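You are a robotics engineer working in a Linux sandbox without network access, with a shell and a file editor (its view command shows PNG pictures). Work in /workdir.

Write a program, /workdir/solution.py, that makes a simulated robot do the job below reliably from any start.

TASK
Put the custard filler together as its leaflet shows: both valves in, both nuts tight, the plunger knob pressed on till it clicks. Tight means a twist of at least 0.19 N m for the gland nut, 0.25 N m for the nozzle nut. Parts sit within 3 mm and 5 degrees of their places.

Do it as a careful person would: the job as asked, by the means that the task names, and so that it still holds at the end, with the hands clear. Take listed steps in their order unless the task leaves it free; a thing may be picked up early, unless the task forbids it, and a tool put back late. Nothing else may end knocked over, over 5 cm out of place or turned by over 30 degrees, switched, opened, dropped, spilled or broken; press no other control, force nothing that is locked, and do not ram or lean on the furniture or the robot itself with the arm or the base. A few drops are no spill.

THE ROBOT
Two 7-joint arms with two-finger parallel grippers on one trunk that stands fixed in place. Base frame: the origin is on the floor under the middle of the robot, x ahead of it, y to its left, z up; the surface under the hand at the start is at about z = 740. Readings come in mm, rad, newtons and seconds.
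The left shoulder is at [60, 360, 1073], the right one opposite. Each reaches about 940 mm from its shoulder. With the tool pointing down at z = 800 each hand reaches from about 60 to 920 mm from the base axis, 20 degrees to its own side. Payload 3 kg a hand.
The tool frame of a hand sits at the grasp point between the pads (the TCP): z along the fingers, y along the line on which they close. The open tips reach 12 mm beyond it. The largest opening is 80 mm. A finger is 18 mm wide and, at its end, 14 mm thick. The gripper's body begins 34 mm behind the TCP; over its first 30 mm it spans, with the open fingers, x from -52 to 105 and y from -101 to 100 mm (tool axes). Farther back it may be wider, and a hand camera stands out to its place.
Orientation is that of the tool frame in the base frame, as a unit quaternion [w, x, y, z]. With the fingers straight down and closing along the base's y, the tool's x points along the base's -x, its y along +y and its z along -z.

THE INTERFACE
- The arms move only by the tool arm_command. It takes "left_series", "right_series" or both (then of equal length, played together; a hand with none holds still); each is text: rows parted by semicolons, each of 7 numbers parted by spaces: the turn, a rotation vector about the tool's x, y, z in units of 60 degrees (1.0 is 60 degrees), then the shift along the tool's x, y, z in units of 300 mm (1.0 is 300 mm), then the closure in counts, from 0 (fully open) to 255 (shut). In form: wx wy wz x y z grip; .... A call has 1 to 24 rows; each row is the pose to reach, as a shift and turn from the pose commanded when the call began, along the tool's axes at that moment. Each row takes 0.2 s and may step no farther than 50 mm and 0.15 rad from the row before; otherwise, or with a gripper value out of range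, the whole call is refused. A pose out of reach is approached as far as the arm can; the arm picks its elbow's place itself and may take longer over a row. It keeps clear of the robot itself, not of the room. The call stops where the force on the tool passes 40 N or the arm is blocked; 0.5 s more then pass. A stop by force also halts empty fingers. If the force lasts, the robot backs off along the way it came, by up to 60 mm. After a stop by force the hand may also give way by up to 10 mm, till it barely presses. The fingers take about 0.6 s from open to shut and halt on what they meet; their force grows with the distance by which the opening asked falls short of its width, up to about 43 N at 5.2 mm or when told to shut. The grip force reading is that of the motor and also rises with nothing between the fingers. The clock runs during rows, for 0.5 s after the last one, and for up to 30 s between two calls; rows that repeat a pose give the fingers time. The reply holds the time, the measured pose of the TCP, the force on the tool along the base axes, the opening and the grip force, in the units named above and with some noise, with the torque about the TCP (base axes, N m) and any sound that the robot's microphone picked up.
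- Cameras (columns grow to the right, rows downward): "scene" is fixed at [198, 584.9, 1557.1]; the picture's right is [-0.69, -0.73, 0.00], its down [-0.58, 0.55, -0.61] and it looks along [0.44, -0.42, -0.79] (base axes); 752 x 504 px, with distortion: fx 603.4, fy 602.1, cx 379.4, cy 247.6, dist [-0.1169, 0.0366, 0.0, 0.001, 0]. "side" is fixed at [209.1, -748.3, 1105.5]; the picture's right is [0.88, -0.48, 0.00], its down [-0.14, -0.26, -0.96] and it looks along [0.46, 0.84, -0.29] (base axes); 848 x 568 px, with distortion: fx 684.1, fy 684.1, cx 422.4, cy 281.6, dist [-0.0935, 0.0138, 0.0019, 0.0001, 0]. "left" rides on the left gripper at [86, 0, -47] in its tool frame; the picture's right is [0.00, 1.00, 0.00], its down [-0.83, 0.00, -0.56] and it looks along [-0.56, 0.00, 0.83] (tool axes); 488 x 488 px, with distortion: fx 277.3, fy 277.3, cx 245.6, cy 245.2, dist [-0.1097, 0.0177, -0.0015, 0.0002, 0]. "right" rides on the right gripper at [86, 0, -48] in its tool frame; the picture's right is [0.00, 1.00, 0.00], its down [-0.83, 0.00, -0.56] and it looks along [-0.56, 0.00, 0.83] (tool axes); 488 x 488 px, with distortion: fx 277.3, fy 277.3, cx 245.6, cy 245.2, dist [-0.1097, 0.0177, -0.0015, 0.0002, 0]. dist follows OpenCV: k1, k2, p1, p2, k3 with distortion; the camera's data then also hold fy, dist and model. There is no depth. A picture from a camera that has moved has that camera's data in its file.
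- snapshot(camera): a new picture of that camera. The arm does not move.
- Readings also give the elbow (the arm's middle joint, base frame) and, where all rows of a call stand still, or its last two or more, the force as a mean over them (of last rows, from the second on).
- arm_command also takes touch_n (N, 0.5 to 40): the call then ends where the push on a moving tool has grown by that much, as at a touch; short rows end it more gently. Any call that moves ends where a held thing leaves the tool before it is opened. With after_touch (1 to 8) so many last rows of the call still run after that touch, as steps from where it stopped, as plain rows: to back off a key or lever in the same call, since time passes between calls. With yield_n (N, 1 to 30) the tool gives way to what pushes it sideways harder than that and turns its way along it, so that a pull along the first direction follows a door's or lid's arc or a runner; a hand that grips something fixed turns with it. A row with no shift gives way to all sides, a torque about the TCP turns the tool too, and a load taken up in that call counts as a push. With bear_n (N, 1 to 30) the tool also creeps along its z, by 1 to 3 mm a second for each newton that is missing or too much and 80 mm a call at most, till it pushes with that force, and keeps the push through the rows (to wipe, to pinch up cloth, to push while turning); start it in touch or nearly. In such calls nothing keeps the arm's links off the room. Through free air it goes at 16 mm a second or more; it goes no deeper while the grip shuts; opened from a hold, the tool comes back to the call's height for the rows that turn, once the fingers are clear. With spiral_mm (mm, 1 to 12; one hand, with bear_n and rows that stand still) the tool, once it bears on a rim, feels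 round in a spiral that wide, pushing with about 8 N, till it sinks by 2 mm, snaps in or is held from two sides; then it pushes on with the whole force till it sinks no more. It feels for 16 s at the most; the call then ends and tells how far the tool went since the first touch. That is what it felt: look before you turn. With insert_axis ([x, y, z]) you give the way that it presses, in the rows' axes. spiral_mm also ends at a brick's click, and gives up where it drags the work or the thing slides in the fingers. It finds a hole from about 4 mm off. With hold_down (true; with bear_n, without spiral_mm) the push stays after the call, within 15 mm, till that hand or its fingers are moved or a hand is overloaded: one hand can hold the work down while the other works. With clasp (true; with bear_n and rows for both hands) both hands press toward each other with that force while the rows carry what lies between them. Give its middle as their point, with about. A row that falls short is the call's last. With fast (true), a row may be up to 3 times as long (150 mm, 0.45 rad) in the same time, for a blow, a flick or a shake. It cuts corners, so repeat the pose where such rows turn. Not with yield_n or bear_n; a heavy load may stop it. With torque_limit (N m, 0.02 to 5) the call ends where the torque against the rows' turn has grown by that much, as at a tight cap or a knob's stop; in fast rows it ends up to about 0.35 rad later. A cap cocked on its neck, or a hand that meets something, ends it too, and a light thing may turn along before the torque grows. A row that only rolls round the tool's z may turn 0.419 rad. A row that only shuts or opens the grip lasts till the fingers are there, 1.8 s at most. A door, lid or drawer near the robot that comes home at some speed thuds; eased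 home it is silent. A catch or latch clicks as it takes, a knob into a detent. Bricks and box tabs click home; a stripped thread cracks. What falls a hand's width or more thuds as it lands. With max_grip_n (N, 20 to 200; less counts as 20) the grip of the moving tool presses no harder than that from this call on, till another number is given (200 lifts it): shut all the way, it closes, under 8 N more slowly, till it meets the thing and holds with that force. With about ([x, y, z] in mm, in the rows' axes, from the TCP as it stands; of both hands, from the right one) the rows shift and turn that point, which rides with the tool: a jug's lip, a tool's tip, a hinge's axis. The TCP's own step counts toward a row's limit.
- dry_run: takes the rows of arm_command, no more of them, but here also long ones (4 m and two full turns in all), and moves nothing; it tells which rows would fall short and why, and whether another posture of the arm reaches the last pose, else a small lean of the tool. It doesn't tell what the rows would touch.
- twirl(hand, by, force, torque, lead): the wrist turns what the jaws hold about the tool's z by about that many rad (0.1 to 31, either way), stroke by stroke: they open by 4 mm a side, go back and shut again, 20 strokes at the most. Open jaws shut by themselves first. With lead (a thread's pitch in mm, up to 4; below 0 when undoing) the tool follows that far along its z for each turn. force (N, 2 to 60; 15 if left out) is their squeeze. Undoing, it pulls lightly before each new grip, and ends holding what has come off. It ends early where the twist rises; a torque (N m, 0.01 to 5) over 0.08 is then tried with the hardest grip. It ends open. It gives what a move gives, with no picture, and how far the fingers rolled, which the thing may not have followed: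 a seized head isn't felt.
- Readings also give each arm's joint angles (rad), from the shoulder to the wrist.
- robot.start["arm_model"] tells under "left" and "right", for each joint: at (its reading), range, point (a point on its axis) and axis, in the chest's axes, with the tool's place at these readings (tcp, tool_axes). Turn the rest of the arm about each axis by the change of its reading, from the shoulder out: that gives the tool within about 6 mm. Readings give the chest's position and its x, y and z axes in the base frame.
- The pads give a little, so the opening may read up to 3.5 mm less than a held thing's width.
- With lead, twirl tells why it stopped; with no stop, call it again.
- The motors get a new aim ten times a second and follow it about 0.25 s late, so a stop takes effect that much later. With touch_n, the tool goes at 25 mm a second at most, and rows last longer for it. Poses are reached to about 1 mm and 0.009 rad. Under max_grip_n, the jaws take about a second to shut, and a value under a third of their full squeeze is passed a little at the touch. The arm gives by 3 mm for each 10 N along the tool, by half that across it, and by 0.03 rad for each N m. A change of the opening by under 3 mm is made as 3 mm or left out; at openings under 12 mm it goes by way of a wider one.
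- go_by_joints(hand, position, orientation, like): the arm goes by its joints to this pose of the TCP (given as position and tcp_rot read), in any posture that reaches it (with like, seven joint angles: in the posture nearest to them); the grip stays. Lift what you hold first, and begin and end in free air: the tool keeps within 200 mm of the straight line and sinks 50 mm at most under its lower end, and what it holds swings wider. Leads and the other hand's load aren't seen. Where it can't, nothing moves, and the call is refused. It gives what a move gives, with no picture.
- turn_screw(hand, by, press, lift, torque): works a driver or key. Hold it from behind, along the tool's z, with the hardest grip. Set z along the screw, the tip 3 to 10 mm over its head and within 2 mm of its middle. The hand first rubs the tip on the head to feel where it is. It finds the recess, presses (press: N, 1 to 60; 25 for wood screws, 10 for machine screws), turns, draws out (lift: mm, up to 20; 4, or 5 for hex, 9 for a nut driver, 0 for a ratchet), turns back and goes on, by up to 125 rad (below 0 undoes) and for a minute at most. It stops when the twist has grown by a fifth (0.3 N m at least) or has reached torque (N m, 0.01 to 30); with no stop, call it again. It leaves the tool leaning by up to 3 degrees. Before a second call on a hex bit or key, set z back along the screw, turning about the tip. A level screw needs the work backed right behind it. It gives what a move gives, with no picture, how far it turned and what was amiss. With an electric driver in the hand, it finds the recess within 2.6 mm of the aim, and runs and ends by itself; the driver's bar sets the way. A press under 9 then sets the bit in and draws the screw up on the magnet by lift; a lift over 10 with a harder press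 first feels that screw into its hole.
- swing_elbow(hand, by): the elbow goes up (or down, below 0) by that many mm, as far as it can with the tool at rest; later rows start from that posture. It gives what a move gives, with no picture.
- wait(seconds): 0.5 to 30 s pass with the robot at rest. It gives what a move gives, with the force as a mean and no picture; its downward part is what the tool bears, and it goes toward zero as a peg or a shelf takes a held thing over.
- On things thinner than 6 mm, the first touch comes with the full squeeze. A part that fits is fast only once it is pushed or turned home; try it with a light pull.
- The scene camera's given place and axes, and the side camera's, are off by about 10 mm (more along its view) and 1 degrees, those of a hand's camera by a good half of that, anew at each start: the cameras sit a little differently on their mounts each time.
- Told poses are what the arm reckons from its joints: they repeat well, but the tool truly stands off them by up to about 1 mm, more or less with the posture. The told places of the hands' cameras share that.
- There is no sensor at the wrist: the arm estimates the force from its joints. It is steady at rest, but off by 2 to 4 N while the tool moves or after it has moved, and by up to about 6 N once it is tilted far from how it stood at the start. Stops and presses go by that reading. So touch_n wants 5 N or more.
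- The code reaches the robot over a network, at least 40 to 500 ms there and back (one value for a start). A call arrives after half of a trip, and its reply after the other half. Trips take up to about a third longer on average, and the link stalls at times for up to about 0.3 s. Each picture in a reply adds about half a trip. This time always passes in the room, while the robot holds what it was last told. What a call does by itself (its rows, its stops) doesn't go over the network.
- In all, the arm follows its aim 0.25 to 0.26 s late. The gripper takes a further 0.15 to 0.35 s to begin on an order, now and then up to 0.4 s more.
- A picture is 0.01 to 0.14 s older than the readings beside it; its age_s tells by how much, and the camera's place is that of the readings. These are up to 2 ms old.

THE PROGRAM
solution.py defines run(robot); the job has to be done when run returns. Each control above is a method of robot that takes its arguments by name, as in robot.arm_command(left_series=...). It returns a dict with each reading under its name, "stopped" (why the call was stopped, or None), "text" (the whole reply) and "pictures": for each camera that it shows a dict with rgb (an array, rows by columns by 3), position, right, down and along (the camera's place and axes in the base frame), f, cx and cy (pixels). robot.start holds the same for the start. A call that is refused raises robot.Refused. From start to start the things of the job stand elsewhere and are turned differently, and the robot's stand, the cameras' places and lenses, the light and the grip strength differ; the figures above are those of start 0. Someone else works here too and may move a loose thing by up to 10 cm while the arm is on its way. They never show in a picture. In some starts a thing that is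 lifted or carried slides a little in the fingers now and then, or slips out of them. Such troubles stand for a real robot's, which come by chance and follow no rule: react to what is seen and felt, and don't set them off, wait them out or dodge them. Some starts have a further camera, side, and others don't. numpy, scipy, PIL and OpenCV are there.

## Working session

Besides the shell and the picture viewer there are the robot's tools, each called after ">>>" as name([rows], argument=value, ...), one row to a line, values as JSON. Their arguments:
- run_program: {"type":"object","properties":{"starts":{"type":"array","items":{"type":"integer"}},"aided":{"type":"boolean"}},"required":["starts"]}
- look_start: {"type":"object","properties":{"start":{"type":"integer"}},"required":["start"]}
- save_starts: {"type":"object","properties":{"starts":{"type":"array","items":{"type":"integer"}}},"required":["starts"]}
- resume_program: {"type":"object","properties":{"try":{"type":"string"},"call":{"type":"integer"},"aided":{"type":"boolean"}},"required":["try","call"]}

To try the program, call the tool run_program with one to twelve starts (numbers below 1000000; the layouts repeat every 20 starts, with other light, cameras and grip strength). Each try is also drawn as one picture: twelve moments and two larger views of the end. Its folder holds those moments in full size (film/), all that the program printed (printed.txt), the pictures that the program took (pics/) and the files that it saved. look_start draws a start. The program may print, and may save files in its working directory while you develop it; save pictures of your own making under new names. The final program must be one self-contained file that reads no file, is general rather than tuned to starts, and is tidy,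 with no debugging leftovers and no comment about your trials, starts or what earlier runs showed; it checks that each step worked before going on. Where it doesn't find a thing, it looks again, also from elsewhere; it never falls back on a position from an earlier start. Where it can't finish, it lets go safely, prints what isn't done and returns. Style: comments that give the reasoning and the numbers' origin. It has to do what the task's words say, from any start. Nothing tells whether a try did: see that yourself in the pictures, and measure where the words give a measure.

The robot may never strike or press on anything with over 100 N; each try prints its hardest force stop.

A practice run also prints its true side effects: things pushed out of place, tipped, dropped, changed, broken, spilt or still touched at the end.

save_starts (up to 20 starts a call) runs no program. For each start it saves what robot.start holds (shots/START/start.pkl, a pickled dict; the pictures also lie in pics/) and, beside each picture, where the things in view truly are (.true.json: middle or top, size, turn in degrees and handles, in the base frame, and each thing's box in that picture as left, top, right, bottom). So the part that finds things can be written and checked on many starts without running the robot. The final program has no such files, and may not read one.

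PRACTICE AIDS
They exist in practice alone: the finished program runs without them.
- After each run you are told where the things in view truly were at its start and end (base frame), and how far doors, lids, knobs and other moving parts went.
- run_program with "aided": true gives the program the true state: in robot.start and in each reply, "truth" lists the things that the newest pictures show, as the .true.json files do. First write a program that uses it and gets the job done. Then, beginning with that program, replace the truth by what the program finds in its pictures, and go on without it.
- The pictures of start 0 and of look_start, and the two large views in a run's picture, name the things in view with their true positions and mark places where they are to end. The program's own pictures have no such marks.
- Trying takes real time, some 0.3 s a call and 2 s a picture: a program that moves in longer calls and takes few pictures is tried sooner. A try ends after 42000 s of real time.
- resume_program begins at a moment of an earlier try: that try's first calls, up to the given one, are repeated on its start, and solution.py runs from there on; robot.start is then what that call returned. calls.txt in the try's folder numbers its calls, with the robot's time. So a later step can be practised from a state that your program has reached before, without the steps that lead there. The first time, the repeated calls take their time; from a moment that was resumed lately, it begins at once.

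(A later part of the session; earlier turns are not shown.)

```bash
cd /workdir && cat src/30_vision.py src/35_search.py
```

```text
# ---------------------------------------------------------------- pictures

def hand_boxes(width, margin=0.0):
    """The gripper as boxes in its tool frame: body, connector, camera, its stalk, and the fingers."""
    boxes = [box((-17.8, 17.8), (-101, 101), (-100, -34.4)), box((-52.3, -18), (-19, 19), (-100, -44)),
             box((73, 110), (-19, 19), (-85, -45)), box((18, 85), (-15, 15), (-105, -70))]
    boxes = [bounds + [[-margin], [margin]] for bounds in boxes]
    for side in (-1, 1):
        for half, thick, z in ((9, 14.5, (-9, 12.1)), (10.5, 20, (-20, -9)), (10.5, 26, (-35, -20))):
            boxes.append(box((-half, half), sorted(side * (width / 2 + np.array([0, thick]))), z))
    return np.array(boxes)


def corners(boxes, count=2):
    """The corners of some boxes, or a lattice of count points a side in each."""
    low, high = np.reshape(boxes, (-1, 2, 1, 3)).swapaxes(0, 1)
    return (low + (high - low) * np.indices([count] * 3).reshape(3, -1).T / (count - 1)).reshape(-1, 3)


class Camera:
    """How a hand's camera truly sits on its mount, as a correction to its told pose."""

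    def __init__(self):
        self.mount = np.eye(4)


class View:
    def __init__(self, camera, picture, tool, width):
        self.camera, self.tool, self.width = camera, tool, width
        axes = Rotation.from_matrix(np.column_stack([picture[k] for k in ("right", "down", "along")]))
        self.told = pose(picture["position"], axes.as_matrix())
        self.focal = np.array([picture["f"], picture.get("fy", picture["f"])])
        self.centre = np.array([picture["cx"], picture["cy"]])
        self.lens = picture.get("dist", [0] * 5)
        self.rgb = np.asarray(picture["rgb"])
        self.image = cv2.GaussianBlur(self.rgb.astype(np.float32), (0, 0), 0.7)
        self.fingers = hand_boxes(width)[[0, 4, 5, 6, 7, 8, 9]]
        self.planes = {}

    @property
    def pose(self):
        return self.told @ self.camera.mount

    @property
    def eye(self):
        return self.pose[:3, 3]

    def paints(self):
        """For each paint a picture of how well the pixels match it.

        Colours are logarithms of ratios, measured from the wood in the same picture, which takes
        out cast and exposure. As (red/green, blue/green), grey then lies at (-0.25, 0.33), green at
        (-0.63, 0.25), blue at (-0.6, 0.73), red at (0.65, 0.15) and yellow at (0, -0.6).
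        """
        logs = np.log(self.image + 4)
        colour = np.dstack([logs[..., 0] - logs[..., 1], logs[..., 2] - logs[..., 1], logs.mean(2)])
        a, b = colour[::4, ::4, 0], colour[::4, ::4, 1]
        wood = colour[::4, ::4][(a - b > 0.42) & (a > 0.1) & (a < 0.5) & (b < -0.15) & (b > -0.6)]
        usual = np.tile(np.float32([0.28, -0.35, 4.4]), (200, 1))  # counts only where no wood shows
        a, b, light = cv2.split(colour - np.median(np.vstack([wood, usual]), axis=0))
        green = ramp(a, -0.36, -0.5) * ramp(b, 0.52, 0.42)
        blue = ramp(a, -0.3, -0.42) * ramp(b, 0.46, 0.6)
        pale = (1.9 * b - 1.5 * a) * (1 - green) * (1 - blue)  # 0 on wood, 1 on grey
        grey, wood = ramp(pale, 0.3, 0.65), ramp(np.hypot(a, b), 0.28, 0.14)
        paints = {"red": ramp(a, 0.2, 0.42) * ramp(b, -0.4, -0.2), "green": green, "blue": blue,
                  "yellow": ramp(b, -0.18, -0.36) * ramp(a, 0.3, 0.15), "steel": ramp(pale, 0.1, 0.55),
                  "white": grey * ramp(light, -0.5, 0.0), "black": grey * ramp(light, 0.1, -0.35), "bore": grey,
                  "wood": wood, "light wood": wood * ramp(light, -1, 1)}
        return {name: np.uint8(255 * picture + 0.5) for name, picture in paints.items()}

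    def paint(self, name, pixels):
        return sample(self.paints[name], pixels) / np.float32(255)

    def grain(self):
        """Edge strength (0 to 1) with the edge's direction as a doubled angle, in two channels."""
        dx, dy = (cv2.Sobel(self.image, cv2.CV_32F, k, 1 - k, scale=1 / 8) for k in (1, 0))
        field = np.dstack([(dx * dx - dy * dy).sum(2), (2 * dx * dy).sum(2)])
        field /= (self.image.mean(2, keepdims=True) + 20) / 100
        return field / (np.linalg.norm(field, axis=2, keepdims=True) + 6 ** 2)

    def soft_grain(self):
        return cv2.GaussianBlur(self.grain, (0, 0), 1.0)

    def clear(self):
        """A picture that is 0 on the hand itself and at the border, and 1 elsewhere."""
        mask = np.zeros(self.rgb.shape[:2], np.uint8)
        mask[3:-3, 3:-3] = 1
        for bounds in self.fingers:
            outline = self.project(carry(self.tool, corners(bounds, 5)))
            cv2.fillConvexPoly(mask, cv2.convexHull(outline.astype(np.int32)), 0)
        return cv2.erode(mask, np.ones((7, 7)))

    def project(self, points):
        local = within(self.pose, points)
        x, y = np.moveaxis(local[..., :2] / np.maximum(local[..., 2:], 1e-3), -1, 0).clip(-1.6, 1.6)
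        k1, k2, p1, p2, k3 = self.lens
        r = x * x + y * y
        scale = 1 + r * (k1 + r * (k2 + r * k3))
        bent = x * scale + 2 * p1 * x * y + p2 * (r + 2 * x * x), y * scale + 2 * p2 * x * y + p1 * (r + 2 * y * y)
        return np.stack(bent, -1) * self.focal + self.centre

    def slopes(self, points):
        """How the pixel of each point moves for each mm along the base's axes."""
        return (self.project(points[:, None] + 0.1 * np.eye(3)) - self.project(points)[:, None]) * 10

    def shows(self, points, others=()):
        """Which points lie in the picture, clear of the fingers and of the other things."""
        pixels = self.project(points)
        free = ((pixels > 4) & (pixels < np.array(self.rgb.shape[1::-1]) - 5)).all(1)
        local, eye = within(self.tool, points), within(self.tool, self.eye)
        for bounds in self.fingers:
            free &= ~box_blocks(bounds, local, eye)
        sight = unit(points - self.eye)
        for other in others:
            behind = free & (np.linalg.norm(np.cross(other.middle - self.eye, sight), axis=1) < other.shape.size)
            if behind.any():
                free[behind] = ~other.shape.blocks(within(other.pose, points[behind]), within(other.pose, self.eye))
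        return free

    def share(self, thing, others=()):
        """How much of a thing's near side the picture shows."""
        skin = thing.shape.skin[::len(thing.shape.skin) // 250 + 1]
        spots, eye = skin[:, :3] + 0.3 * skin[:, 3:], within(thing.pose, self.eye)
        near = ((unit(eye - spots) * skin[:, 3:]).sum(1) > 0.3) & ~thing.shape.blocks(spots, eye)
        return self.shows(carry(thing.pose, spots[near]), others).sum() / max(1, near.sum())

    def edges(self, thing, others=()):
        """A thing's edges as seen here: points, pixels, outward normals in the picture, weights."""
        rows = thing.shape.edges(within(thing.pose, self.eye))
        rows = rows[self.shows(carry(thing.pose, rows[:, :3] + 0.15 * rows[:, 6:9]), others)]
        points = carry(thing.pose, rows[:, :3])
        pixels = self.project(points)
        along, out = (self.project(carry(thing.pose, rows[:, :3] + 0.1 * rows[:, k:k + 3])) - pixels for k in (3, 6))
        normals = unit(along)[:, ::-1] * [1, -1]
        normals *= np.where((normals * out).sum(1) < 0, -1, 1)[:, None]
        length = np.linalg.norm(along, axis=1) * 10 * np.linalg.norm(points - self.eye, axis=1) / self.focal[0]
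        return points, pixels, normals, rows[:, 9] * np.minimum(length, 1)

    def offsets(self, pixels, normals, reach):
        """How far along its normal the nearest strong edge lies from each pixel, and how sure that is."""
        steps = np.arange(-reach - 1, reach + 1.1, 0.5)
        line = pixels[:, None] + normals[:, None] * steps[:, None]
        aside = normals[:, None, ::-1] * [1, -1]
        colours = sum(sample(self.image, line + k * aside, cv2.INTER_CUBIC) for k in (-1, 0, 1)) / 3
        slope = np.linalg.norm(colours[:, 2:] - colours[:, :-2], axis=2)
        slope /= np.sqrt(colours[:, 1:-1].mean(2) + 20) / 10  # edges in shadow count alike
        low, mid, high = slope[:, :-2], slope[:, 1:-1], slope[:, 2:]
        merit = ((mid >= low) & (mid > high)) * np.sqrt(mid) * np.exp(-0.5 * (steps[2:-2] / (0.8 * reach)) ** 2)
        best = np.arange(len(pixels)), merit.argmax(1)
        low, mid, high = low[best], mid[best], high[best]
        offsets = steps[2:-2][best[1]] + 0.25 * (low - high) / np.minimum(low - 2 * mid + high, -1e-6)
        sure = (merit[best] > 0) * np.clip((mid - 2.5) / 8, 0, 1)
        return np.where(sure > 0, offsets, 0), sure


def sample(image, pixels, method=cv2.INTER_LINEAR):
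    return cv2.remap(image, pixels.astype(np.float32), None, method, borderMode=cv2.BORDER_REPLICATE)


class Thing:
    def __init__(self, shape, frame, match=0.0):
        self.shape, self.pose, self.match = shape, frame, match
        self.lost = False
        self.confirmed = False  # it was thought lost, but turned up where it had been

    @property
    def middle(self):
        return carry(self.pose, self.shape.middle)

    @property
    def axis(self):
        return self.pose[:3, 2]

    @property
    def tilt(self):
        return math.acos(np.clip(self.axis[2], -1, 1))


FREE = (20, 20, 20, 1, 1, 1)
STANDING = (20, 20, 0.5, 0.002, 0.002, 1)


def refine(thing, views, others=(), slack=FREE, reaches=(3, 2, 2), axes=np.eye(3), pivot=None, cameras=()):
    """Move a thing until its edges lie on those in the pictures (robust Gauss-Newton).

    slack tells how far it is likely to be off, along and about the given axes through the pivot.
    The mounts of the given cameras are fitted along with it.
    """
    start = thing.pose
    pivot = thing.shape.middle if pivot is None else pivot
    # The mounts are off by about 6 mm and 0.6 degrees, says the robot's description.
    stiffness = 1 / np.r_[slack, np.tile([5, 5, 10, 0.01, 0.01, 0.01], len(cameras))] ** 2
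    for reach in reaches:
        centre = carry(thing.pose, pivot)
        slopes, misses, weights = [np.zeros((0, len(stiffness)))], [[]], [[]]
        for view in views:
            points, pixels, normals, weight = view.edges(thing, others)
            if len(points) < 5:
                continue
            miss, sure = view.offsets(pixels, normals, reach)
            pull = (view.slopes(points) * normals[:, None]).sum(2)
            slope = np.zeros((len(points), len(stiffness)))
            slope[:, :6] = np.c_[pull @ axes, np.cross(points - centre, pull) @ axes]
            if view.camera in cameras:
                k, own = 6 + 6 * cameras.index(view.camera), view.pose[:3, :3]
                slope[:, k:k + 6] = -np.c_[pull @ own, np.cross(points - view.eye, pull) @ own]
            slopes.append(slope), misses.append(miss), weights.append(weight * sure)
        slope, miss, weight = np.vstack(slopes), np.concatenate(misses), np.concatenate(weights)
        gone = np.r_[(centre - carry(start, pivot)) @ axes, rotvec(thing.pose[:3, :3] @ start[:3, :3].T) @ axes]
        for camera in cameras:
            gone = np.r_[gone, camera.mount[:3, 3], rotvec(camera.mount[:3, :3])]
        step = np.zeros(len(stiffness))
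        for scale in (0.6, 0.4, 0.3, 0.25):
            trust = weight / (1 + ((miss - slope @ step) / (scale * reach)) ** 2)
            step = np.linalg.solve((slope.T * trust) @ slope + np.diag(stiffness),
                                   slope.T @ (trust * miss) - stiffness * gone)
        thing.pose = pose(centre + axes @ step[:3], turn(axes @ step[3:6])) @ pose(-centre) @ thing.pose
        for camera, change in zip(cameras, step[6:].reshape(-1, 6)):
            camera.mount = camera.mount @ pose(change[:3], turn(change[3:]))


# ---------------------------------------------------------------- finding things

SURE = 0.58  # a likeness that a wrong guess does not reach
CELL = 4.0
PLAN = np.stack(np.meshgrid(np.arange(240, 1200, CELL), np.arange(-840, 840, CELL), 0, indexing="ij"), -1)[:, :, 0]


def disc(radius):
    return cv2.getStructuringElement(cv2.MORPH_ELLIPSE, (2 * round(radius / CELL) + 1,) * 2)


def plan_map(views, paint, height):
    """The views laid over each other on a level plane: how much of a paint shows at each place."""
    total, count = 0, np.float32(0.3)
    for view in views:
        key = height, view.camera.mount.tobytes()
        if key not in view.planes:
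            view.planes[key] = view.project(PLAN + UP * (TABLE + height)).astype(np.float16)
        seen = sample(view.clear, view.planes[key])
        total, count = total + seen * view.paint(paint, view.planes[key]), count + seen
    return total / count


def sweep(patches, span):
    """Match a pattern of (map, x range, y range, weight) patches at all places and headings.

    Returns the best match and its heading for each cell of the plan.
    """
    half = np.abs([patch[1:3] for patch in patches]).max() * 1.42 // CELL + 1
    cells = np.stack(np.mgrid[-half:half + 1, -half:half + 1], -1) * CELL
    headings = np.arange(0, span, 3 * DEG)
    layers = {id(patch[0]): patch[0] for patch in patches}
    matches = []
    for heading in headings:
        x, y = np.moveaxis(cells @ turn(UP * heading)[:2, :2], -1, 0)
        kernels = dict.fromkeys(layers, 0)
        for layer, (x0, x1), (y0, y1), weight in patches:
            inside = (x > x0) & (x < x1) & (y > y0) & (y < y1)
            kernels[id(layer)] += weight * inside / inside.sum()
        matches.append(sum(cv2.filter2D(layers[k], -1, kernels[k], borderType=cv2.BORDER_CONSTANT) for k in layers))
    return np.max(matches, axis=0), headings[np.argmax(matches, axis=0)]


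def peaks(match, apart, count):
    """The cells of the highest peaks of a map, so many mm apart at least."""
    match = match.copy()
    for _ in range(count):
        cell = np.unravel_index(match.argmax(), match.shape)
        yield cell
        match[np.linalg.norm(PLAN - PLAN[cell], axis=2) < apart] = -np.inf


def roundness(layer, size):
    """How far a map falls off to all sides of each cell, so that spots count and ridges do not."""
    smooth = cv2.GaussianBlur(layer, (0, 0), size)
    xx, xy, yy = (cv2.Sobel(smooth, -1, k, 2 - k, scale=size ** 2 / 4) for k in (2, 1, 0))
    return -(xx + yy) / 2 - np.hypot((xx - yy) / 2, xy)


def standing(shape, cell, headings):
    return Thing(shape, pose(PLAN[cell] + UP * TABLE, turn(UP * headings[cell])))


def likeness(thing, views, others=(), shifts=np.zeros((1, 3))):
    """How well the pictures show the thing, from 0 to 1, for each of some shifts of it.

    Half of it is edges where the shape has them, half the right paints, ending at its outline.
    """
    shape, total, count = thing.shape, np.zeros(len(shifts)), 0.3
    pick = slice(None, None, len(shape.skin) // 250 + 1)
    skin, paints = shape.skin[pick], shape.paints[pick]
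    for view in views:
        def moved(points, pixels):
            return pixels[:, None] + shifts @ view.slopes(points)

        points, pixels, normals, weights = view.edges(thing, others)
        if len(points) < 15:
            continue
        eye, local = within(thing.pose, view.eye), within(thing.pose, points)
        # An edge is part of the outline if the line of sight just outside it never meets the thing.
        slopes = view.slopes(points)
        outside = local + 0.5 * unit((slopes * normals[:, None]).sum(2)) @ thing.pose[:3, :3]
        outline = weights * ~(shape.blocks(outside, eye) | shape.blocks(outside, 2 * outside - eye))
        length = max(outline.sum(), 0.3 * weights.sum())
        at = moved(points, pixels)
        grain = sample(view.soft_grain if len(shifts) > 1 else view.grain, at)
        x, y = normals.T
        support = (x * x - y * y)[:, None] * grain[..., 0] + (2 * x * y)[:, None] * grain[..., 1]
        edges = 0.3 + (weights + outline) @ (support - 0.3) / (1.5 * length + 0.5 * weights.sum())
        spots = skin[:, :3] + 0.3 * skin[:, 3:]
        facing = (unit(eye - spots) * skin[:, 3:]).sum(1)
        facing[shape.blocks(spots, eye)] = 0
        spots = carry(thing.pose, spots)
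        share = view.shows(spots[facing > 0.3], others).mean() if (facing > 0.3).any() else 0
        facing[~view.shows(spots, others)] = 0
        if (facing > 0.3).sum() < 3:
            continue
        painted = 0
        for paint in np.unique(paints[facing > 0.3]):
            those = (paints == paint) & (facing > 0.3)
            painted += facing[those] @ view.paint(paint, moved(spots[those], view.project(spots[those])))
        beyond = view.paint(shape.paints[0], at + 3 * normals[:, None])
        painted = painted / facing[facing > 0.3].sum() - 0.5 * outline @ beyond / length
        total += share * (edges + painted) / 2
        count += share
    return total / count


def best_views(views, place, count, others=()):
    """The views that show a place largest and most freely."""
    around = place + corners(box(*[(-15, 15)] * 3))
    merits = [view.shows(around, others).mean() ** 2 / np.linalg.norm(view.eye - place) for view in views]
    return [views[k] for k in np.argsort(merits)[::-1][:count] if merits[k] > 0]


def rests(shape, place, tilt):
    """Poses of a part at rest on the table at one tilt, with its thickest part over a place."""
    count = max(1, round(math.sin(tilt * DEG) * max(12, 0.7 * shape.size)))
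    for heading in np.arange(count) * 2 * math.pi / count:
        axes = turn(UP * heading) @ turn([0, tilt * DEG, 0])
        foot = place - axes @ shape.thickest
        yield pose([foot[0], foot[1], TABLE - (shape.hull @ axes[2]).min()], axes)


def overlaps(thing, others):
    """Whether a guess stands inside something that is already known."""
    for other in others:
        if other.shape is LEAFLET:
            x, y, z = within(other.pose, carry(thing.pose, thing.shape.hull)).T
            inside = ((np.abs(x) < 212) & (z < -1)).mean() > 0.03
        else:
            gap = np.linalg.norm(other.shape.skin[:, :3] - within(other.pose, thing.middle), axis=1).min()
            inside = other.shape.paints[0] != "wood" and (gap < 4 or np.linalg.norm(other.middle - thing.middle) < 15)
        if inside:
            return True
    return False


def search(shape, views, others, area, levels):
    """Look for a part, standing or lying, within an area of the plan. Returns the best guess."""
    radius = shape.profile[:, 0].max()
    layers = [plan_map(views, shape.paints[0], level + 7) for level in (*levels, levels[-1] + 10)]
    if shape is HOPPER:  # from above, it shows mostly its dark inside
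        layers.append((plan_map(views, "bore", levels[0] + 75) + plan_map(views, "bore", levels[0] + 135)) / 2)
    blobs = np.max([roundness(layer, 0.75 * radius / CELL) for layer in layers], axis=0) * area
    for other in others:
        if other.shape is LEAFLET:
            x, y, z = np.moveaxis(within(other.pose, PLAN + UP * TABLE), -1, 0)
            blobs[(np.abs(x) < 235) & (z < 8)] = 0
        elif other.shape.paints[0] != "wood" and (other.shape is not BASE or max(levels) < 20):
            low = carry(other.pose, other.shape.hull)
            outline = (low[low[:, 2] < TABLE + 40, :2] - PLAN[0, 0, :2])[:, ::-1] / CELL
            if len(outline):
                cv2.fillConvexPoly(blobs, cv2.convexHull(outline.round().astype(np.int32)), 0)
    seeds = [PLAN[cell] for cell in peaks(blobs, 25, 20) if blobs[cell] > max(0.01, 0.15 * blobs.max())]
    steps = np.linspace(-1, 1, 11) * max(10, 0.7 * radius)
    shifts = np.array(list(itertools.product(steps, steps, levels)))
    best = Thing(shape, np.eye(4))
    for batch, tilt in itertools.product((seeds[:6], seeds[6:]), (0, *RESTING_TILTS[shape])):
        # The weaker seeds are tried only if the stronger ones have led to nothing convincing.
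        if best.match > SURE and (best.axis[2] > 0.99 or tilt == 0):
            break
        guesses = []
        for seed in batch:
            near = best_views(views, seed + UP * (TABLE + 20), 3, others)
            for frame in rests(shape, seed, tilt):
                match = likeness(Thing(shape, frame), near, others, shifts)
                guesses.append((match.max(), shifted(frame, shifts[match.argmax()])))
        for _, frame in sorted(guesses, key=lambda guess: -guess[0])[:3]:
            thing = Thing(shape, frame)
            near = best_views(views, thing.middle, 6, others)
            refine(thing, near, others, (8, 8, 4, 0.2, 0.2, 0.2), (5, 4, 3, 3, 2, 2))
            thing.match = likeness(thing, near, others)[0]
            if thing.match > best.match and not overlaps(thing, others):
                best = thing
    return best


# Degrees from upright at which a part may rest: on its side, on its head, or against an edge.
RESTING_TILTS = {VALVE: (104,), NOZZLE: (102, 85), NOZZLE_NUT: (22, 90, 180), PLUNGER: (95, 80), COLLAR: (30, 90),
                 GLAND_NUT: (22, 90, 180), KNOB: (22, 63, 100, 140, 180), HOPPER: (90, 180), LID: (22, 139, 180)}
# The tilt of a part that lies on its side on level ground, from the slope of its outline.
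LYING = {VALVE: 104, NOZZLE: 102, NOZZLE_NUT: 90, PLUNGER: 95, GLAND_NUT: 90, COLLAR: 90, KNOB: 62, HOPPER: 90, LID: 139}


def find_base(views, others=(), cameras=()):
    """The green plate beside the steel block gives the base's place, the red label its heading."""
    green, red = (plan_map(views, paint, 21) for paint in ("green", "red"))
    match, headings = sweep([(green, (-115, 115), (34, 56), 1), (green, (-115, 115), (-56, -34), 1),
                             (green, (-135, 135), (64, 80), -1), (green, (-135, 135), (-80, -64), -1),
                             (green, (128, 144), (-56, 56), -0.5), (green, (-144, -128), (-56, 56), -0.5),
                             (red, (-28, 28), (-51, -37), 1)], 2 * math.pi)
    base = standing(BASE, next(peaks(match, 1, 1)), headings)
    refine(base, views, others, (20, 20, 2, 0.002, 0.002, 1), (14, 12, 10, 8, 6, 5, 4, 3, 2, 2), cameras=cameras)
    base.match = likeness(base, best_views(views, base.middle, 6), others)[0]
    return base


def find_leaflet(views, others):
    """The leaflet shows as a white strip, 420 mm long, that rises out of the wood."""
    white, wood = plan_map(views, "white", 3), plan_map(views, "wood", 3)
    match, headings = sweep([(white, (-205, 205), (2, 26), 1), (wood, (-205, 205), (-26, -4), 1),
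                             (white, (-250, -218), (0, 20), -0.4), (white, (218, 250), (0, 20), -0.4)], 2 * math.pi)
    guesses = []
    for cell in peaks(match, 60, 6):
        leaflet = standing(LEAFLET, cell, headings)
        leaflet.pose = leaflet.pose @ pose(axes=turn([LEAFLET_LEAN, 0, 0]))
        refine(leaflet, views, others, STANDING, (8, 5, 3, 2), pivot=np.zeros(3))
        leaflet.match = likeness(leaflet, views, others)[0]
        guesses.append(leaflet)
    return max(guesses, key=lambda thing: thing.match)


def find_boards(views, others):
    """The two boards are lighter than the table. Each has a ring, 70 to 75 mm off both middle lines."""
    wood = plan_map(views, "wood", 10)
    light = (2 * plan_map(views, "light wood", 10) - wood) / (wood + 0.05)
    patches = []
    for side, (near, far, weight) in itertools.product((-1, 1), ((124, 139, 1), (141, 154, -1))):
        band = sorted((side * near, side * far))
        patches += [(light, (-125, 125), band, weight), (light, band, (-125, 125), weight)]
    match, headings = sweep(patches, math.pi / 2)
    found = []
    for cell in peaks(match * (cv2.blur(wood, (65, 65)) > 0.6), 270, 2):
        board = standing(BOARD, cell, headings)
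        near = best_views(views, board.middle, 6)
        refine(board, near, others, STANDING, (5, 3, 2))
        rings = [Thing(shape, board.pose @ pose(axes=turn(UP * quarter * math.pi / 2)) @ pose((x, 70, 10)))
                 for shape, x in ((TALL_RING, 75), (LOW_RING, 70)) for quarter in range(4)]
        found += [board, max(rings, key=lambda ring: likeness(ring, near, others)[0])]
    return found


def find_table(views):
    """Two maps: where the table's top is, and where something larger than any part covers it."""
    wood = np.maximum(plan_map(views, "wood", 5), plan_map(views, "wood", 25))
    bare = cv2.morphologyEx(np.uint8(wood > 0.6), cv2.MORPH_OPEN, disc(12))
    outlines = cv2.findContours(bare, cv2.RETR_EXTERNAL, cv2.CHAIN_APPROX_SIMPLE)[0]
    top = cv2.fillConvexPoly(np.zeros_like(bare), cv2.convexHull(max(outlines, key=cv2.contourArea)), 1)
    return top, cv2.dilate(cv2.morphologyEx(np.uint8(wood < 0.4), cv2.MORPH_OPEN, disc(36)), disc(12))
```

```bash
cd /workdir && cat src/40_arm.py src/50_scene.py
```

```text
# ---------------------------------------------------------------- arms

OPEN = 80.0
ROWS = 23  # in one call; they then turn by less than half a turn
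FORCE_STOP = 40.0
STIFFNESS = 3.3  # N for each mm that the arm gives along the tool, at the most
GRIP_FORCE = 32  # the pads then slip on a nut at about 0.5 N m, which also keeps its thread from harm


class Trouble(Exception):
    """Something went otherwise than planned, so the step has to be taken up afresh."""


class Kinematics:
    def __init__(self, model, chest, sign):
        self.sign, self.zero = sign, np.array(model["at"])
        self.points, self.hinges = carry(chest, model["point"]), unit(model["axis"]) @ chest[:3, :3].T
        self.tool = chest @ pose(model["tcp"], np.array(model["tool_axes"]).T)
        self.low, self.high = np.array(model["range"]).T + [[0.12], [-0.12]]
        self.low[3] = 0.8  # the arm is fully stretched with its elbow at 0.47; this spares 10 mm

    def azimuth(self, places):
        reach = places - self.points[0]
        return np.arctan2(reach[..., 1], reach[..., 0])

    def forward(self, joints):
        """The tool's place and axes, and each joint's place and hinge, for rows of joint angles."""
        axes, place = np.tile(np.eye(3), (len(joints), 1, 1)), np.zeros((len(joints), 3))
        points, hinges = [], []
        for point, hinge, angle in zip(self.points, self.hinges, (joints - self.zero).T):
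            points.append(place + axes @ point)
            hinges.append(axes @ hinge)
            axes = axes @ turn(angle[:, None] * hinge)
            place = points[-1] - axes @ point
        return place + axes @ self.tool[:3, 3], axes @ self.tool[:3, :3], np.stack(points, 1), np.stack(hinges, 1)

    def solve(self, frames):
        """Joint angles for some tool poses, with the elbow up (damped least squares).

        Also gives their strain: 0 far from the joints' ends, about 1 at one, infinite out of reach.
        """
        azimuth = self.azimuth(frames[:, :3, 3])
        roll = self.sign * (tool_angles(frames)[:, 0] - azimuth)
        middle = (self.low[6] + self.high[6]) / 2
        joints = np.tile([0, 0.4, 0, 1.8, 0, 1.0, 0], (len(frames), 1))
        joints[:, 0], joints[:, 6] = -self.sign * azimuth, middle + wrap(roll - middle)
        for _ in range(16):
            place, axes, points, hinges = self.forward(joints)
            error = np.c_[(frames[:, :3, 3] - place) / 300, rotvec(frames[:, :3, :3] @ axes.swapaxes(1, 2))]
            slopes = np.dstack([np.cross(hinges, place[:, None] - points) / 300, hinges])
            step = (slopes @ np.linalg.solve(slopes.swapaxes(1, 2) @ slopes + 0.002 * np.eye(6), error[..., None]))
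            joints = np.clip(joints + step[..., 0].clip(-0.4, 0.4), self.low, self.high)
        strain = (ramp(np.minimum(joints - self.low, self.high - joints), 0.5, 0) ** 2).sum(1)
        strain += ramp(np.abs(joints[:, 4]), 1.0, 2.0)  # a far-turned forearm is near the wrist's flip
        return joints, np.where(np.linalg.norm(error, axis=1) < 0.004, strain, np.inf)

    def balls(self, joints):
        """Centres and radii of balls round the wrist and the forearm."""
        place, axes, points, _ = self.forward(joints)
        flange = [place - back * axes[:, :, 2] for back in (135, 180, 225)]
        forearm = [points[:, 5] + share * (points[:, 3] - points[:, 5]) for share in (0, 0.25, 0.5)]
        return np.stack(flange + forearm, 1), np.array([50, 55, 60, 85, 75, 70])


class Arm:
    def __init__(self, rig, side):
        start = rig.robot.start
        self.rig, self.side, self.sign = rig, side, 1 if side == "left" else -1
        chest = pose(start["chest position"], np.array(start["chest axes"]).T)
        self.kinematics = Kinematics(start["arm_model"][side], chest, self.sign)
        self.camera = Camera()
        self.aim = self.pose  # as last commanded; a push bends the arm away from it
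        self.opening, self.parked = OPEN, False
        self.load = self.held = None  # the thing in the fingers, and its pose in the tool frame
        self.load_width, self.misses = 0.0, 0  # misses: how often the load has landed beside its seat

    def read(self, name):
        return np.array(self.rig.reply[f"{self.side}_{name}"], float)

    @property
    def pose(self):
        return pose(self.read("position"), Rotation.from_quat(np.roll(self.read("tcp_rot"), -1)).as_matrix())

    @property
    def width(self):
        return float(self.read("width"))

    @property
    def push(self):
        """How hard the hand bears down on what is under it."""
        return self.read("contact_force")[2]

    def look(self):
        picture = self.rig.robot.snapshot(camera=self.side)["pictures"][self.side]
        return View(self.camera, picture, self.pose, self.width)

    def series(self, frames):
        steps = inverse(self.aim) @ np.array(frames)
        rows = np.c_[rotvec(steps[:, :3, :3]) / (60 * DEG), steps[:, :3, 3] / 300]
        grip = round(255 * (1 - self.opening / OPEN))
        return {self.side + "_series": "; ".join(" ".join(f"{v:.5f}" for v in row) + f" {grip}" for row in rows)}

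    def play(self, frames, **options):
        """Lead the tool through some poses. Returns why it stopped early, if it did."""
        for first in range(0, len(frames), ROWS):
            rows = frames[first:first + ROWS]
            stop = self.rig.command(**self.series(rows), max_grip_n=GRIP_FORCE, **options)["stopped"]
            self.aim = self.pose if stop else rows[-1]
            if self.load:
                self.load.pose = self.pose @ self.held
                if self.width < self.load_width - 3 or "left the tool" in (stop or ""):
                    name, self.load.lost, self.load = self.load.shape.name, True, None
                    raise Trouble(f"the {name} slipped out of the fingers")
            if stop:
                return stop
        return None

    def line(self, start, goal, step, swing=None):
        """Poses along a straight line. The heading turns by swing, or else the shorter way."""
        angles, way = tool_angles(start), goal[:3, 3] - start[:3, 3]
        change = wrap(tool_angles(goal) - angles)
        if swing is not None:
            change[0] = swing + wrap(change[0] - swing)
        count = max(1, math.ceil(np.linalg.norm(way) / step), math.ceil(np.abs(change).sum() / 0.13))
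        shares = np.arange(1, count + 1) / count
        return np.array([pose(start[:3, 3] + k * way, tool_axes(*(angles + k * change))) for k in shares])

    def swing(self, goal):
        """About how far the heading has to turn to a goal, so that the last joint stays in range."""
        roll = self.kinematics.solve(goal[None])[0][0, 6] - self.read("joint angles")[6]
        return self.sign * roll + self.kinematics.azimuth(goal[:3, 3]) - self.kinematics.azimuth(self.read("position"))

    def reaches(self, frames):
        return np.isfinite(self.kinematics.solve(np.array(frames))[1])

    def drawn_in(self, frame, reach):
        """A pose moved toward the shoulder till it is that near, and up to 40 mm more if out of reach."""
        out = (frame[:3, 3] - self.kinematics.points[0]) * (1, 1, 0)
        frames = [shifted(frame, unit(out) * (min(0, reach - np.linalg.norm(out)) - k)) for k in range(0, 50, 10)]
        return frames[self.reaches(frames).argmax()]

    def course(self, start, goal):
        """A level path between two poses. Far out, the tool can only turn after coming nearer."""
        path = self.line(start, goal, 40, self.swing(goal))
        if self.reaches(path).all():
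            return path
        first, last = self.drawn_in(start, 650), self.drawn_in(goal, 650)
        legs = (start, first, 40), (first, last, 40, self.swing(last)), (last, goal, 40)
        return np.vstack([self.line(*leg) for leg in legs])

    def sweep(self, path):
        """Follow a path through free air, as far as a dry run finds it in reach."""
        for first in range(0, len(path), ROWS - 1):
            rows = path[first:first + ROWS - 1]
            verdict = self.rig.robot.dry_run(**self.series(rows))["text"]
            stop = verdict if "fall short" in verdict else self.play([*rows, rows[-1]])
            if stop:
                raise Trouble(stop)

    def creep(self, goal, step=4.0):
        """Go slowly in a straight line, up to a touch. Returns whether something was touched.

        Readings jump by some newtons in motion, so a touch counts once it comes again on the spot.
        """
        last = np.full(3, np.inf)
        while self.play(self.line(self.aim, goal, step), touch_n=10):
            if np.linalg.norm(self.pose[:3, 3] - last) < 2:
                return True
            last = self.pose[:3, 3]
        return False

    def bear(self, floor, force, until=lambda: False):
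        """Go straight down to a height, or until the hand pushes with some force; then ease off.

        From the first touch on it goes in short, still steps. Returns the height that it got to.
        """
        limit = min(self.push + force, FORCE_STOP - 2)
        self.play(self.line(self.aim, shifted(self.aim, UP * (floor - self.pose[2, 3])), 1.3), touch_n=8)
        for _ in range(40):
            step = min(3, (limit - self.push) / STIFFNESS, self.pose[2, 3] - floor)
            if step < 0.5 or until() or self.play([shifted(self.aim, -UP * step * k) for k in (0.5, 1, 1, 1)]):
                break
        height = self.pose[2, 3]
        self.rise(max(0, height - self.aim[2, 3]), 3)
        return height

    def settle(self, goal):
        """A move ends up to 1 mm off its aim; a second, short one takes most of that out."""
        for _ in range(2):
            self.aim, miss = self.pose, inverse(self.pose) @ goal
            if np.linalg.norm(miss[:3, 3]) + 50 * np.linalg.norm(rotvec(miss[:3, :3])) > 0.5:
                self.play([*self.line(self.aim, goal, 4), goal])

    def rise(self, by, step=8.0):
        self.play(self.line(self.aim, shifted(self.aim, UP * by), step))

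    def set_opening(self, opening):
        """Move the fingers, and let go of what they hold. A change by under 3 mm would be left out."""
        self.load = None
        if abs(opening - self.opening) >= 3:
            self.opening = min(opening, OPEN)
            self.play([self.aim] * 3)

    def boxes(self):
        """The hand as it is, with a box round its load."""
        boxes = hand_boxes(self.width, BODY_MARGIN)
        if self.load:
            points = carry(self.held, self.load.shape.hull)
            boxes = np.vstack([boxes, [[points.min(0), points.max(0)]]])
        return boxes


class Rig:
    """The robot, with its latest readings and all that it has heard."""

    def __init__(self, robot):
        self.robot, self.reply, self.sounds = robot, robot.start, []
        self.arms = [Arm(self, side) for side in ("left", "right")]

    def command(self, **arguments):
        self.reply = self.robot.arm_command(**arguments)
        self.sounds += [line for line in self.reply["text"].splitlines() if line.startswith("heard")]
        return self.reply


# ---------------------------------------------------------------- the table and what is on it

BODY_MARGIN = 1.0  # the gripper's body is known less exactly than its fingertips
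LEAST_GAP = 1.5
FAR_GAP = 30.0  # gaps are not measured beyond this
MOVED_BY = 100.0  # how far someone may shift a thing unseen
CLOTH_HEIGHT = 55.0  # of a crumpled napkin; taken for anything unknown that covers the table


def box_gaps(frames, boxes, points):
    """For each tool pose, the least distance between the tool's boxes and some points."""
    frames, boxes = frames.astype(np.float32), boxes.astype(np.float32)
    local = (points.astype(np.float32) - frames[:, None, :3, 3]) @ frames[:, :3, :3]
    low, high = boxes[:, 0].min(0) - FAR_GAP, boxes[:, 1].max(0) + FAR_GAP
    which, index = np.nonzero((local[..., 2] < high[2]) & (local[..., 0] > low[0]) & (np.abs(local[..., 1]) < high[1]))
    near, gaps = local[which, index].T.copy(), np.full(len(frames), FAR_GAP ** 2, np.float32)
    squares = [sum(np.maximum(np.maximum(a - p, p - b), 0) ** 2 for p, a, b in zip(near, *bounds)) for bounds in boxes]
    np.minimum.at(gaps, which, np.min(squares, axis=0))
    return np.sqrt(gaps)


class Scene:
    def __init__(self, views, cameras):
        self.base = find_base(views, cameras=cameras)
        self.leaflet = find_leaflet(views, [self.base])
        self.furniture = [self.leaflet, *find_boards(views, [self.base, self.leaflet])]
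        self.top, self.covered = find_table(views)
        self.parts, self.mounted = [], []
        x, y, z = np.moveaxis(within(self.leaflet.pose, PLAN + UP * TABLE), -1, 0)
        known = (np.abs(x) < 290) & (z < 30) | (np.abs(within(self.base.pose, PLAN)[..., :2]) < (170, 110)).all(2)
        cloth = cv2.erode(self.covered & cv2.erode(self.top, disc(20)) & ~known, disc(16))[::2, ::2]
        self.cloth = PLAN[::2, ::2][cloth > 0] + UP * (TABLE + CLOTH_HEIGHT)
        in_reach = np.hypot(PLAN[..., 0] - 60, np.abs(PLAN[..., 1]) - 360) < 920  # of a shoulder
        self.area = cv2.dilate(self.top, disc(8)) * (1 - 0.65 * self.covered) * in_reach

    def things(self, *without):
        return [t for t in (self.base, *self.furniture, *self.parts) if t not in without and not t.lost]

    def ground(self, points, margin=0.0):
        """The height of the table or board under each point."""
        boards = [(np.abs(within(t.pose, points)[..., :2]) < BOARD_HALF + margin).all(-1)
                  for t in self.furniture if t.shape is BOARD]
        return TABLE + BOARD.height * np.any(boards, axis=0)

    def obstacles(self, place, reach, *without):
        """Points on all that stands within reach of a place."""
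        points = np.vstack([self.cloth] + [carry(t.pose, t.shape.cloud) for t in self.things(*without)])
        return points[np.linalg.norm(points[:, :2] - place[:2], axis=1) < reach]

    def gaps(self, frames, boxes, obstacles):
        """How far the hand stays from the obstacles and the table at each pose."""
        tips = corners(boxes) @ frames[:, :3, :3].swapaxes(1, 2)
        tips += frames[:, None, :3, 3]
        gaps = np.minimum((tips[..., 2] - self.ground(tips, 2)).min(1), FAR_GAP)
        near = gaps > 0
        if near.any():
            obstacles = obstacles[obstacles[:, 2] > tips[near, :, 2].min() - FAR_GAP]
            gaps[near] = np.minimum(gaps[near], box_gaps(frames[near], boxes, obstacles))
        return gaps

    def strain(self, arm, frames, *without):
        """The arm's strain at each pose; infinite also where the wrist or forearm would touch."""
        joints, strain = arm.kinematics.solve(frames)
        centres, radii = arm.kinematics.balls(joints)
        tall = self.obstacles(frames[0, :3, 3], np.inf, *without)
        gaps = cKDTree(tall[tall[:, 2] > TABLE + 25][::3]).query(centres, distance_upper_bound=100)[0]
        gaps = np.minimum(gaps, centres[..., 2] - TABLE - BOARD.height) - radii
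        return np.where(gaps.min(1) > 5, strain, np.inf)

    def passable(self, arm, path):
        """Whether a path clears everything, also if someone has shifted one of the tall things."""
        boxes = arm.boxes()
        tips = corners(boxes) @ path[:, :3, :3].swapaxes(1, 2) + path[:, None, :3, 3]
        for thing in self.things(arm.load, *self.furniture):
            near = np.linalg.norm(tips[..., :2] - thing.middle[:2], axis=2) < thing.shape.size + MOVED_BY
            if (near & (tips[..., 2] < carry(thing.pose, thing.shape.cloud)[:, 2].max() + 12)).any():
                return False
        return self.gaps(path, boxes, self.obstacles(path[0, :3, 3], np.inf, arm.load)).min() > 20

    def find(self, shape, views, levels, area=1):
        """The best guess for a part that rests at one of some heights above the table."""
        others = self.things()
        part = search(shape, views, others, self.area * area, levels)
        # Shadows can pull a fit a few degrees askew; on level ground the true tilt is known.
        level = np.ptp(self.ground(carry(part.pose, shape.cloud))) == 0
        for tilt in np.array([0, 180, *[LYING[shape]] * int(level)]) * DEG:
            if abs(tilt - part.tilt) < 4.5 * DEG and part.match:
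                pivot, change = carry(part.pose, shape.thickest), unit(np.cross(UP, part.axis)) * (tilt - part.tilt)
                part.pose = pose(pivot, turn(change)) @ pose(-pivot) @ part.pose
                refine(part, best_views(views, part.middle, 6, others), others, (3, 3, 1, 0.0001, 0.0001, 1))
        return part

    def move(self, thing, frame):
        """Note a thing's new pose. What is mounted on the base goes with it."""
        for part in self.mounted if thing is self.base else ():
            part.pose = frame @ inverse(thing.pose) @ part.pose
        thing.pose = frame

    @contextlib.contextmanager
    def supposing(self, thing, frame):
        before, thing.pose = thing.pose, frame
        yield
        thing.pose = before

    def free_spots(self, near, count=5):
        """Places on bare, level wood with the most room round them, close to a given one."""
        taken = self.covered | (self.top == 0)
        points = np.vstack([carry(t.pose, t.shape.pieces[0].rings[:, :3] if t.shape is BOARD else t.shape.cloud)
                            for t in self.things()])
        cells = ((points[:, :2] - PLAN[0, 0, :2]) / CELL).round().astype(int)
        taken[tuple(cells[((cells >= 0) & (cells < taken.shape)).all(1)].T)] = 1
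        room = cv2.distanceTransform(np.uint8(taken == 0), cv2.DIST_L2, 5) * CELL
        merit = np.minimum(room, 75) - np.linalg.norm((PLAN[..., :2] - near) * (0.15, 0.07), axis=2)
        places = [PLAN[cell] for cell in peaks(merit, 100, count) if room[cell] > 40]
        return [place + UP * self.ground(place) for place in places]
```

```bash
cd /workdir && cat src/55_plan.py
```

```text
# ---------------------------------------------------------------- grasps

# Where each part can be gripped: from and to what height, and the diameter there.
GRIPS = {VALVE: [(9, 33, 11.5), (2, 7.5, 24.7)], NOZZLE: [(52, 77, 8.2), (10.5, 25, 23.4)], NOZZLE_NUT: [(0.5, 16.5, 46.4)],
         PLUNGER: [(68, 99, 11.7), (20, 50, 11.7), (3, 18, 25.8)], GLAND_NUT: [(0.5, 16.5, 46.2)], COLLAR: [(0.5, 14.5, 24.6)],
         KNOB: [(18, 28, 43.1)], HOPPER: [(100, 131, 57.8)], LID: [(11.5, 27.5, 19.3)]}
LEANS = np.r_[0, np.outer((10, 20, 30, 40, 50, 58, 66, 74, 90, 105, 120, 135, 148, 162), (-1, 1)).ravel(), 180] * DEG
PAD_MIDDLE, PAD_HALF = np.array([0, 0, 2.0]), np.array([9.0, 10.0])
PICK_PLAY, RELEASE_PLAY = (16.0, 9.0), 8.0  # how much wider than the part the fingers open

Grasp = collections.namedtuple("Grasp", "cost lean pose width")  # pose: of the tool in the part's frame
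Plan = collections.namedtuple("Plan", "cost arm grasp frame opening")


def spins(step=15):
    return np.array([pose(axes=turn(UP * angle * DEG)) for angle in np.arange(0, 360, step)])


def grip_pose(height, lean, across=0.0):
    """The tool in a part's frame, leaning against its axis, with the pads' middle at some height."""
    axes = tool_axes(0, lean)
    return pose((across, 0, height) - axes @ PAD_MIDDLE, axes)


@functools.cache
def grasps(shape, zone, lean, fine=1):
    """Ways to hold a part by one zone at one lean, with its axis between the pads; the best first."""
    low, high, width = zone
    ways = []
    heights = np.arange(high + 6, low - 4, -(high - low) / 7 / fine)
    for across, height in itertools.product(np.arange(-9, 9.1, 3 / fine), heights):
        frame = grip_pose(height, lean, across)
        # The hold is the length of the line of contact, which counts less near a pad's border.
        contact = within(frame, UP * np.arange(low, high, 0.5)[:, None]) - PAD_MIDDLE
        hold = 0.5 * ramp((PAD_HALF - np.abs(contact[:, ::2])).min(1), 0, 4).sum()
        if hold > 3:
            ways.append(Grasp(12 / min(hold, 13) + 0.01 * abs(across) + 1.5 * min(abs(lean), 1), lean, frame, width))
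    gaps = box_gaps(np.array([way.pose for way in ways]), hand_boxes(width + 4, BODY_MARGIN), shape.cloud)
    return sorted((way for way, gap in zip(ways, gaps) if gap >= LEAST_GAP), key=lambda way: way.cost)


def levelled(frame):
    """A part's pose, turned about its own axis so that its y is level."""
    across = unit(np.cross(UP, frame[:3, 2]) + (0, 1e-6, 0))
    return pose(frame[:3, 3], Rotation.from_matrix(
        np.column_stack([np.cross(across, frame[:3, 2]), across, frame[:3, 2]])).as_matrix())


def tightness(gaps):
    """The cost of passing close by something."""
    return np.where(gaps >= LEAST_GAP, 3 / np.maximum(gaps, LEAST_GAP) + ramp(gaps, 12, 0), np.inf)


class Site:
    """A pose at which a part is picked up or put down, with the costs of the hand's ways round it."""

    def __init__(self, scene, arm, part, frame, drops=(0,)):
        self.scene, self.arm, self.part, self.drops = scene, arm, part, np.array(drops)
        self.frames = levelled(frame) @ spins()
        self.obstacles = scene.obstacles(carry(frame, part.shape.middle), 210, part)

    def strains(self, tools):
        """Costs for each of some tool poses in the part's frame and each spin, there and 100 mm higher."""
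        frames = (self.frames @ np.array(tools)[:, None]).reshape(-1, 4, 4)
        costs = np.full(len(frames), np.inf)
        # The fingers have to point downward and close about level.
        usable = (frames[:, 2, 2] < -0.25) & (np.abs(frames[:, 2, 1]) < 0.5)
        if usable.any():
            low = frames[usable]
            strain = self.scene.strain(self.arm, np.vstack([low, shifted(low, UP * 100)]), self.part)
            costs[usable] = strain.reshape(2, -1).max(0) + 1 + low[:, 2, 2] + np.abs(low[:, 2, 1])
            costs[usable] += 0.05 * np.abs(wrap(tool_angles(low)[:, 0] - self.arm.kinematics.azimuth(low[:, :3, 3])))
        return costs.reshape(len(tools), -1)

    def best(self, tool, opening, strains):
        """The cost, tool pose and height of letting go for the best spin of one grasp."""
        usable = np.isfinite(strains)
        frames = self.frames[usable] @ tool
        best = np.inf, None, None
        for drop in self.drops if usable.any() else ():
            gaps = self.scene.gaps(shifted(frames, UP * drop), hand_boxes(opening, BODY_MARGIN), self.obstacles)
            costs = strains[usable] + tightness(gaps) + 0.4 * drop
            if costs.min() < best[0]:
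                best = costs.min(), frames[costs.argmin()], drop
            if gaps.max() > 4:
                break
        return best


def plan_transfer(scene, arms, part, target, drops=(0,)):
    """The best way for an arm to take a part from where it rests to a target pose, or None."""
    kinds = list(itertools.product(GRIPS[part.shape], LEANS))
    typical = [grip_pose((low + high) / 2, lean) for (low, high, _), lean in kinds]
    faces = [part.pose]
    if part.shape is COLLAR:  # it fits either way up
        faces.append(part.pose @ pose(UP * COLLAR.height, turn((math.pi, 0, 0))))
    options = []
    for arm, face in itertools.product(arms, faces):
        sites = Site(scene, arm, part, face), Site(scene, arm, part, target, drops)
        for kind, *strains in zip(kinds, *(site.strains(typical) for site in sites)):
            least = sum(strain.min() for strain in strains)
            if np.isfinite(least):
                options += [(way.cost + least, way, sites, strains) for way in grasps(part.shape, *kind)]
    best = Plan(np.inf, None, None, None, None)
    for least, way, (source, goal), (picking, placing) in sorted(options, key=lambda option: option[0]):
        if least + 1 >= best.cost:
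            break
        for penalty, play in enumerate(PICK_PLAY):
            cost, frame, _ = source.best(way.pose, way.width + play, picking)
            cost += way.cost + penalty
            if cost + placing.min() < best.cost:
                cost += goal.best(way.pose, way.width + RELEASE_PLAY, placing)[0]
                if cost < best.cost:
                    best = Plan(cost, source.arm, way, frame, way.width + play)
                break
    return best if best.arm else None


def plan_strokes(scene, arms, nut, seat):
    """The arm, the grasp, and the first angle and the span of the best stroke round a nut; or None.

    The nozzle's tip has to pass beside the palm, so the hand leans on its nut, and then the
    barrel leaves it as little as 10 degrees to turn in when it has to lean that way for reach.
    """
    step = 2
    frames = seat @ spins(step)
    obstacles = scene.obstacles(seat[:3, 3], 170, nut)
    core = scene.obstacles(seat[:3, 3], 20, nut)  # stands the same way to the hand at any angle
    best = np.inf, None
    for lean in np.array([0, 10, -10, 20, -22, -26, -30, -36, -44]) * DEG:
        if 1.5 * abs(lean) + 3 > best[0]:
            break
        strains = [scene.strain(arm, frames @ grip_pose(12, lean), nut) for arm in arms]
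        reached = np.isfinite(strains).any(0)
        for way in grasps(nut.shape, GRIPS[nut.shape][0], lean, 2) if reached.any() else ():
            boxes = hand_boxes(way.width + RELEASE_PLAY, BODY_MARGIN)
            if way.cost + 2 > best[0] or scene.gaps(frames[:1] @ way.pose, boxes, core)[0] < LEAST_GAP:
                continue
            gaps = np.zeros(len(frames))
            gaps[reached] = scene.gaps(frames[reached] @ way.pose, boxes, obstacles)
            for arm, strain in zip(arms, strains):
                costs = np.tile(strain + 0.5 * tightness(gaps), 2)
                for span in (8, 10, 12, 14, 18, 24, 32, 44, 60, 80, 104, 136):
                    worst = np.lib.stride_tricks.sliding_window_view(costs, span // step + 1).max(1)
                    cost = way.cost + worst.min() + 120 / span
                    if cost < best[0]:
                        best = cost, (arm, way, (worst.argmin() * step + span) * DEG, span * DEG)
    return best[1]
```

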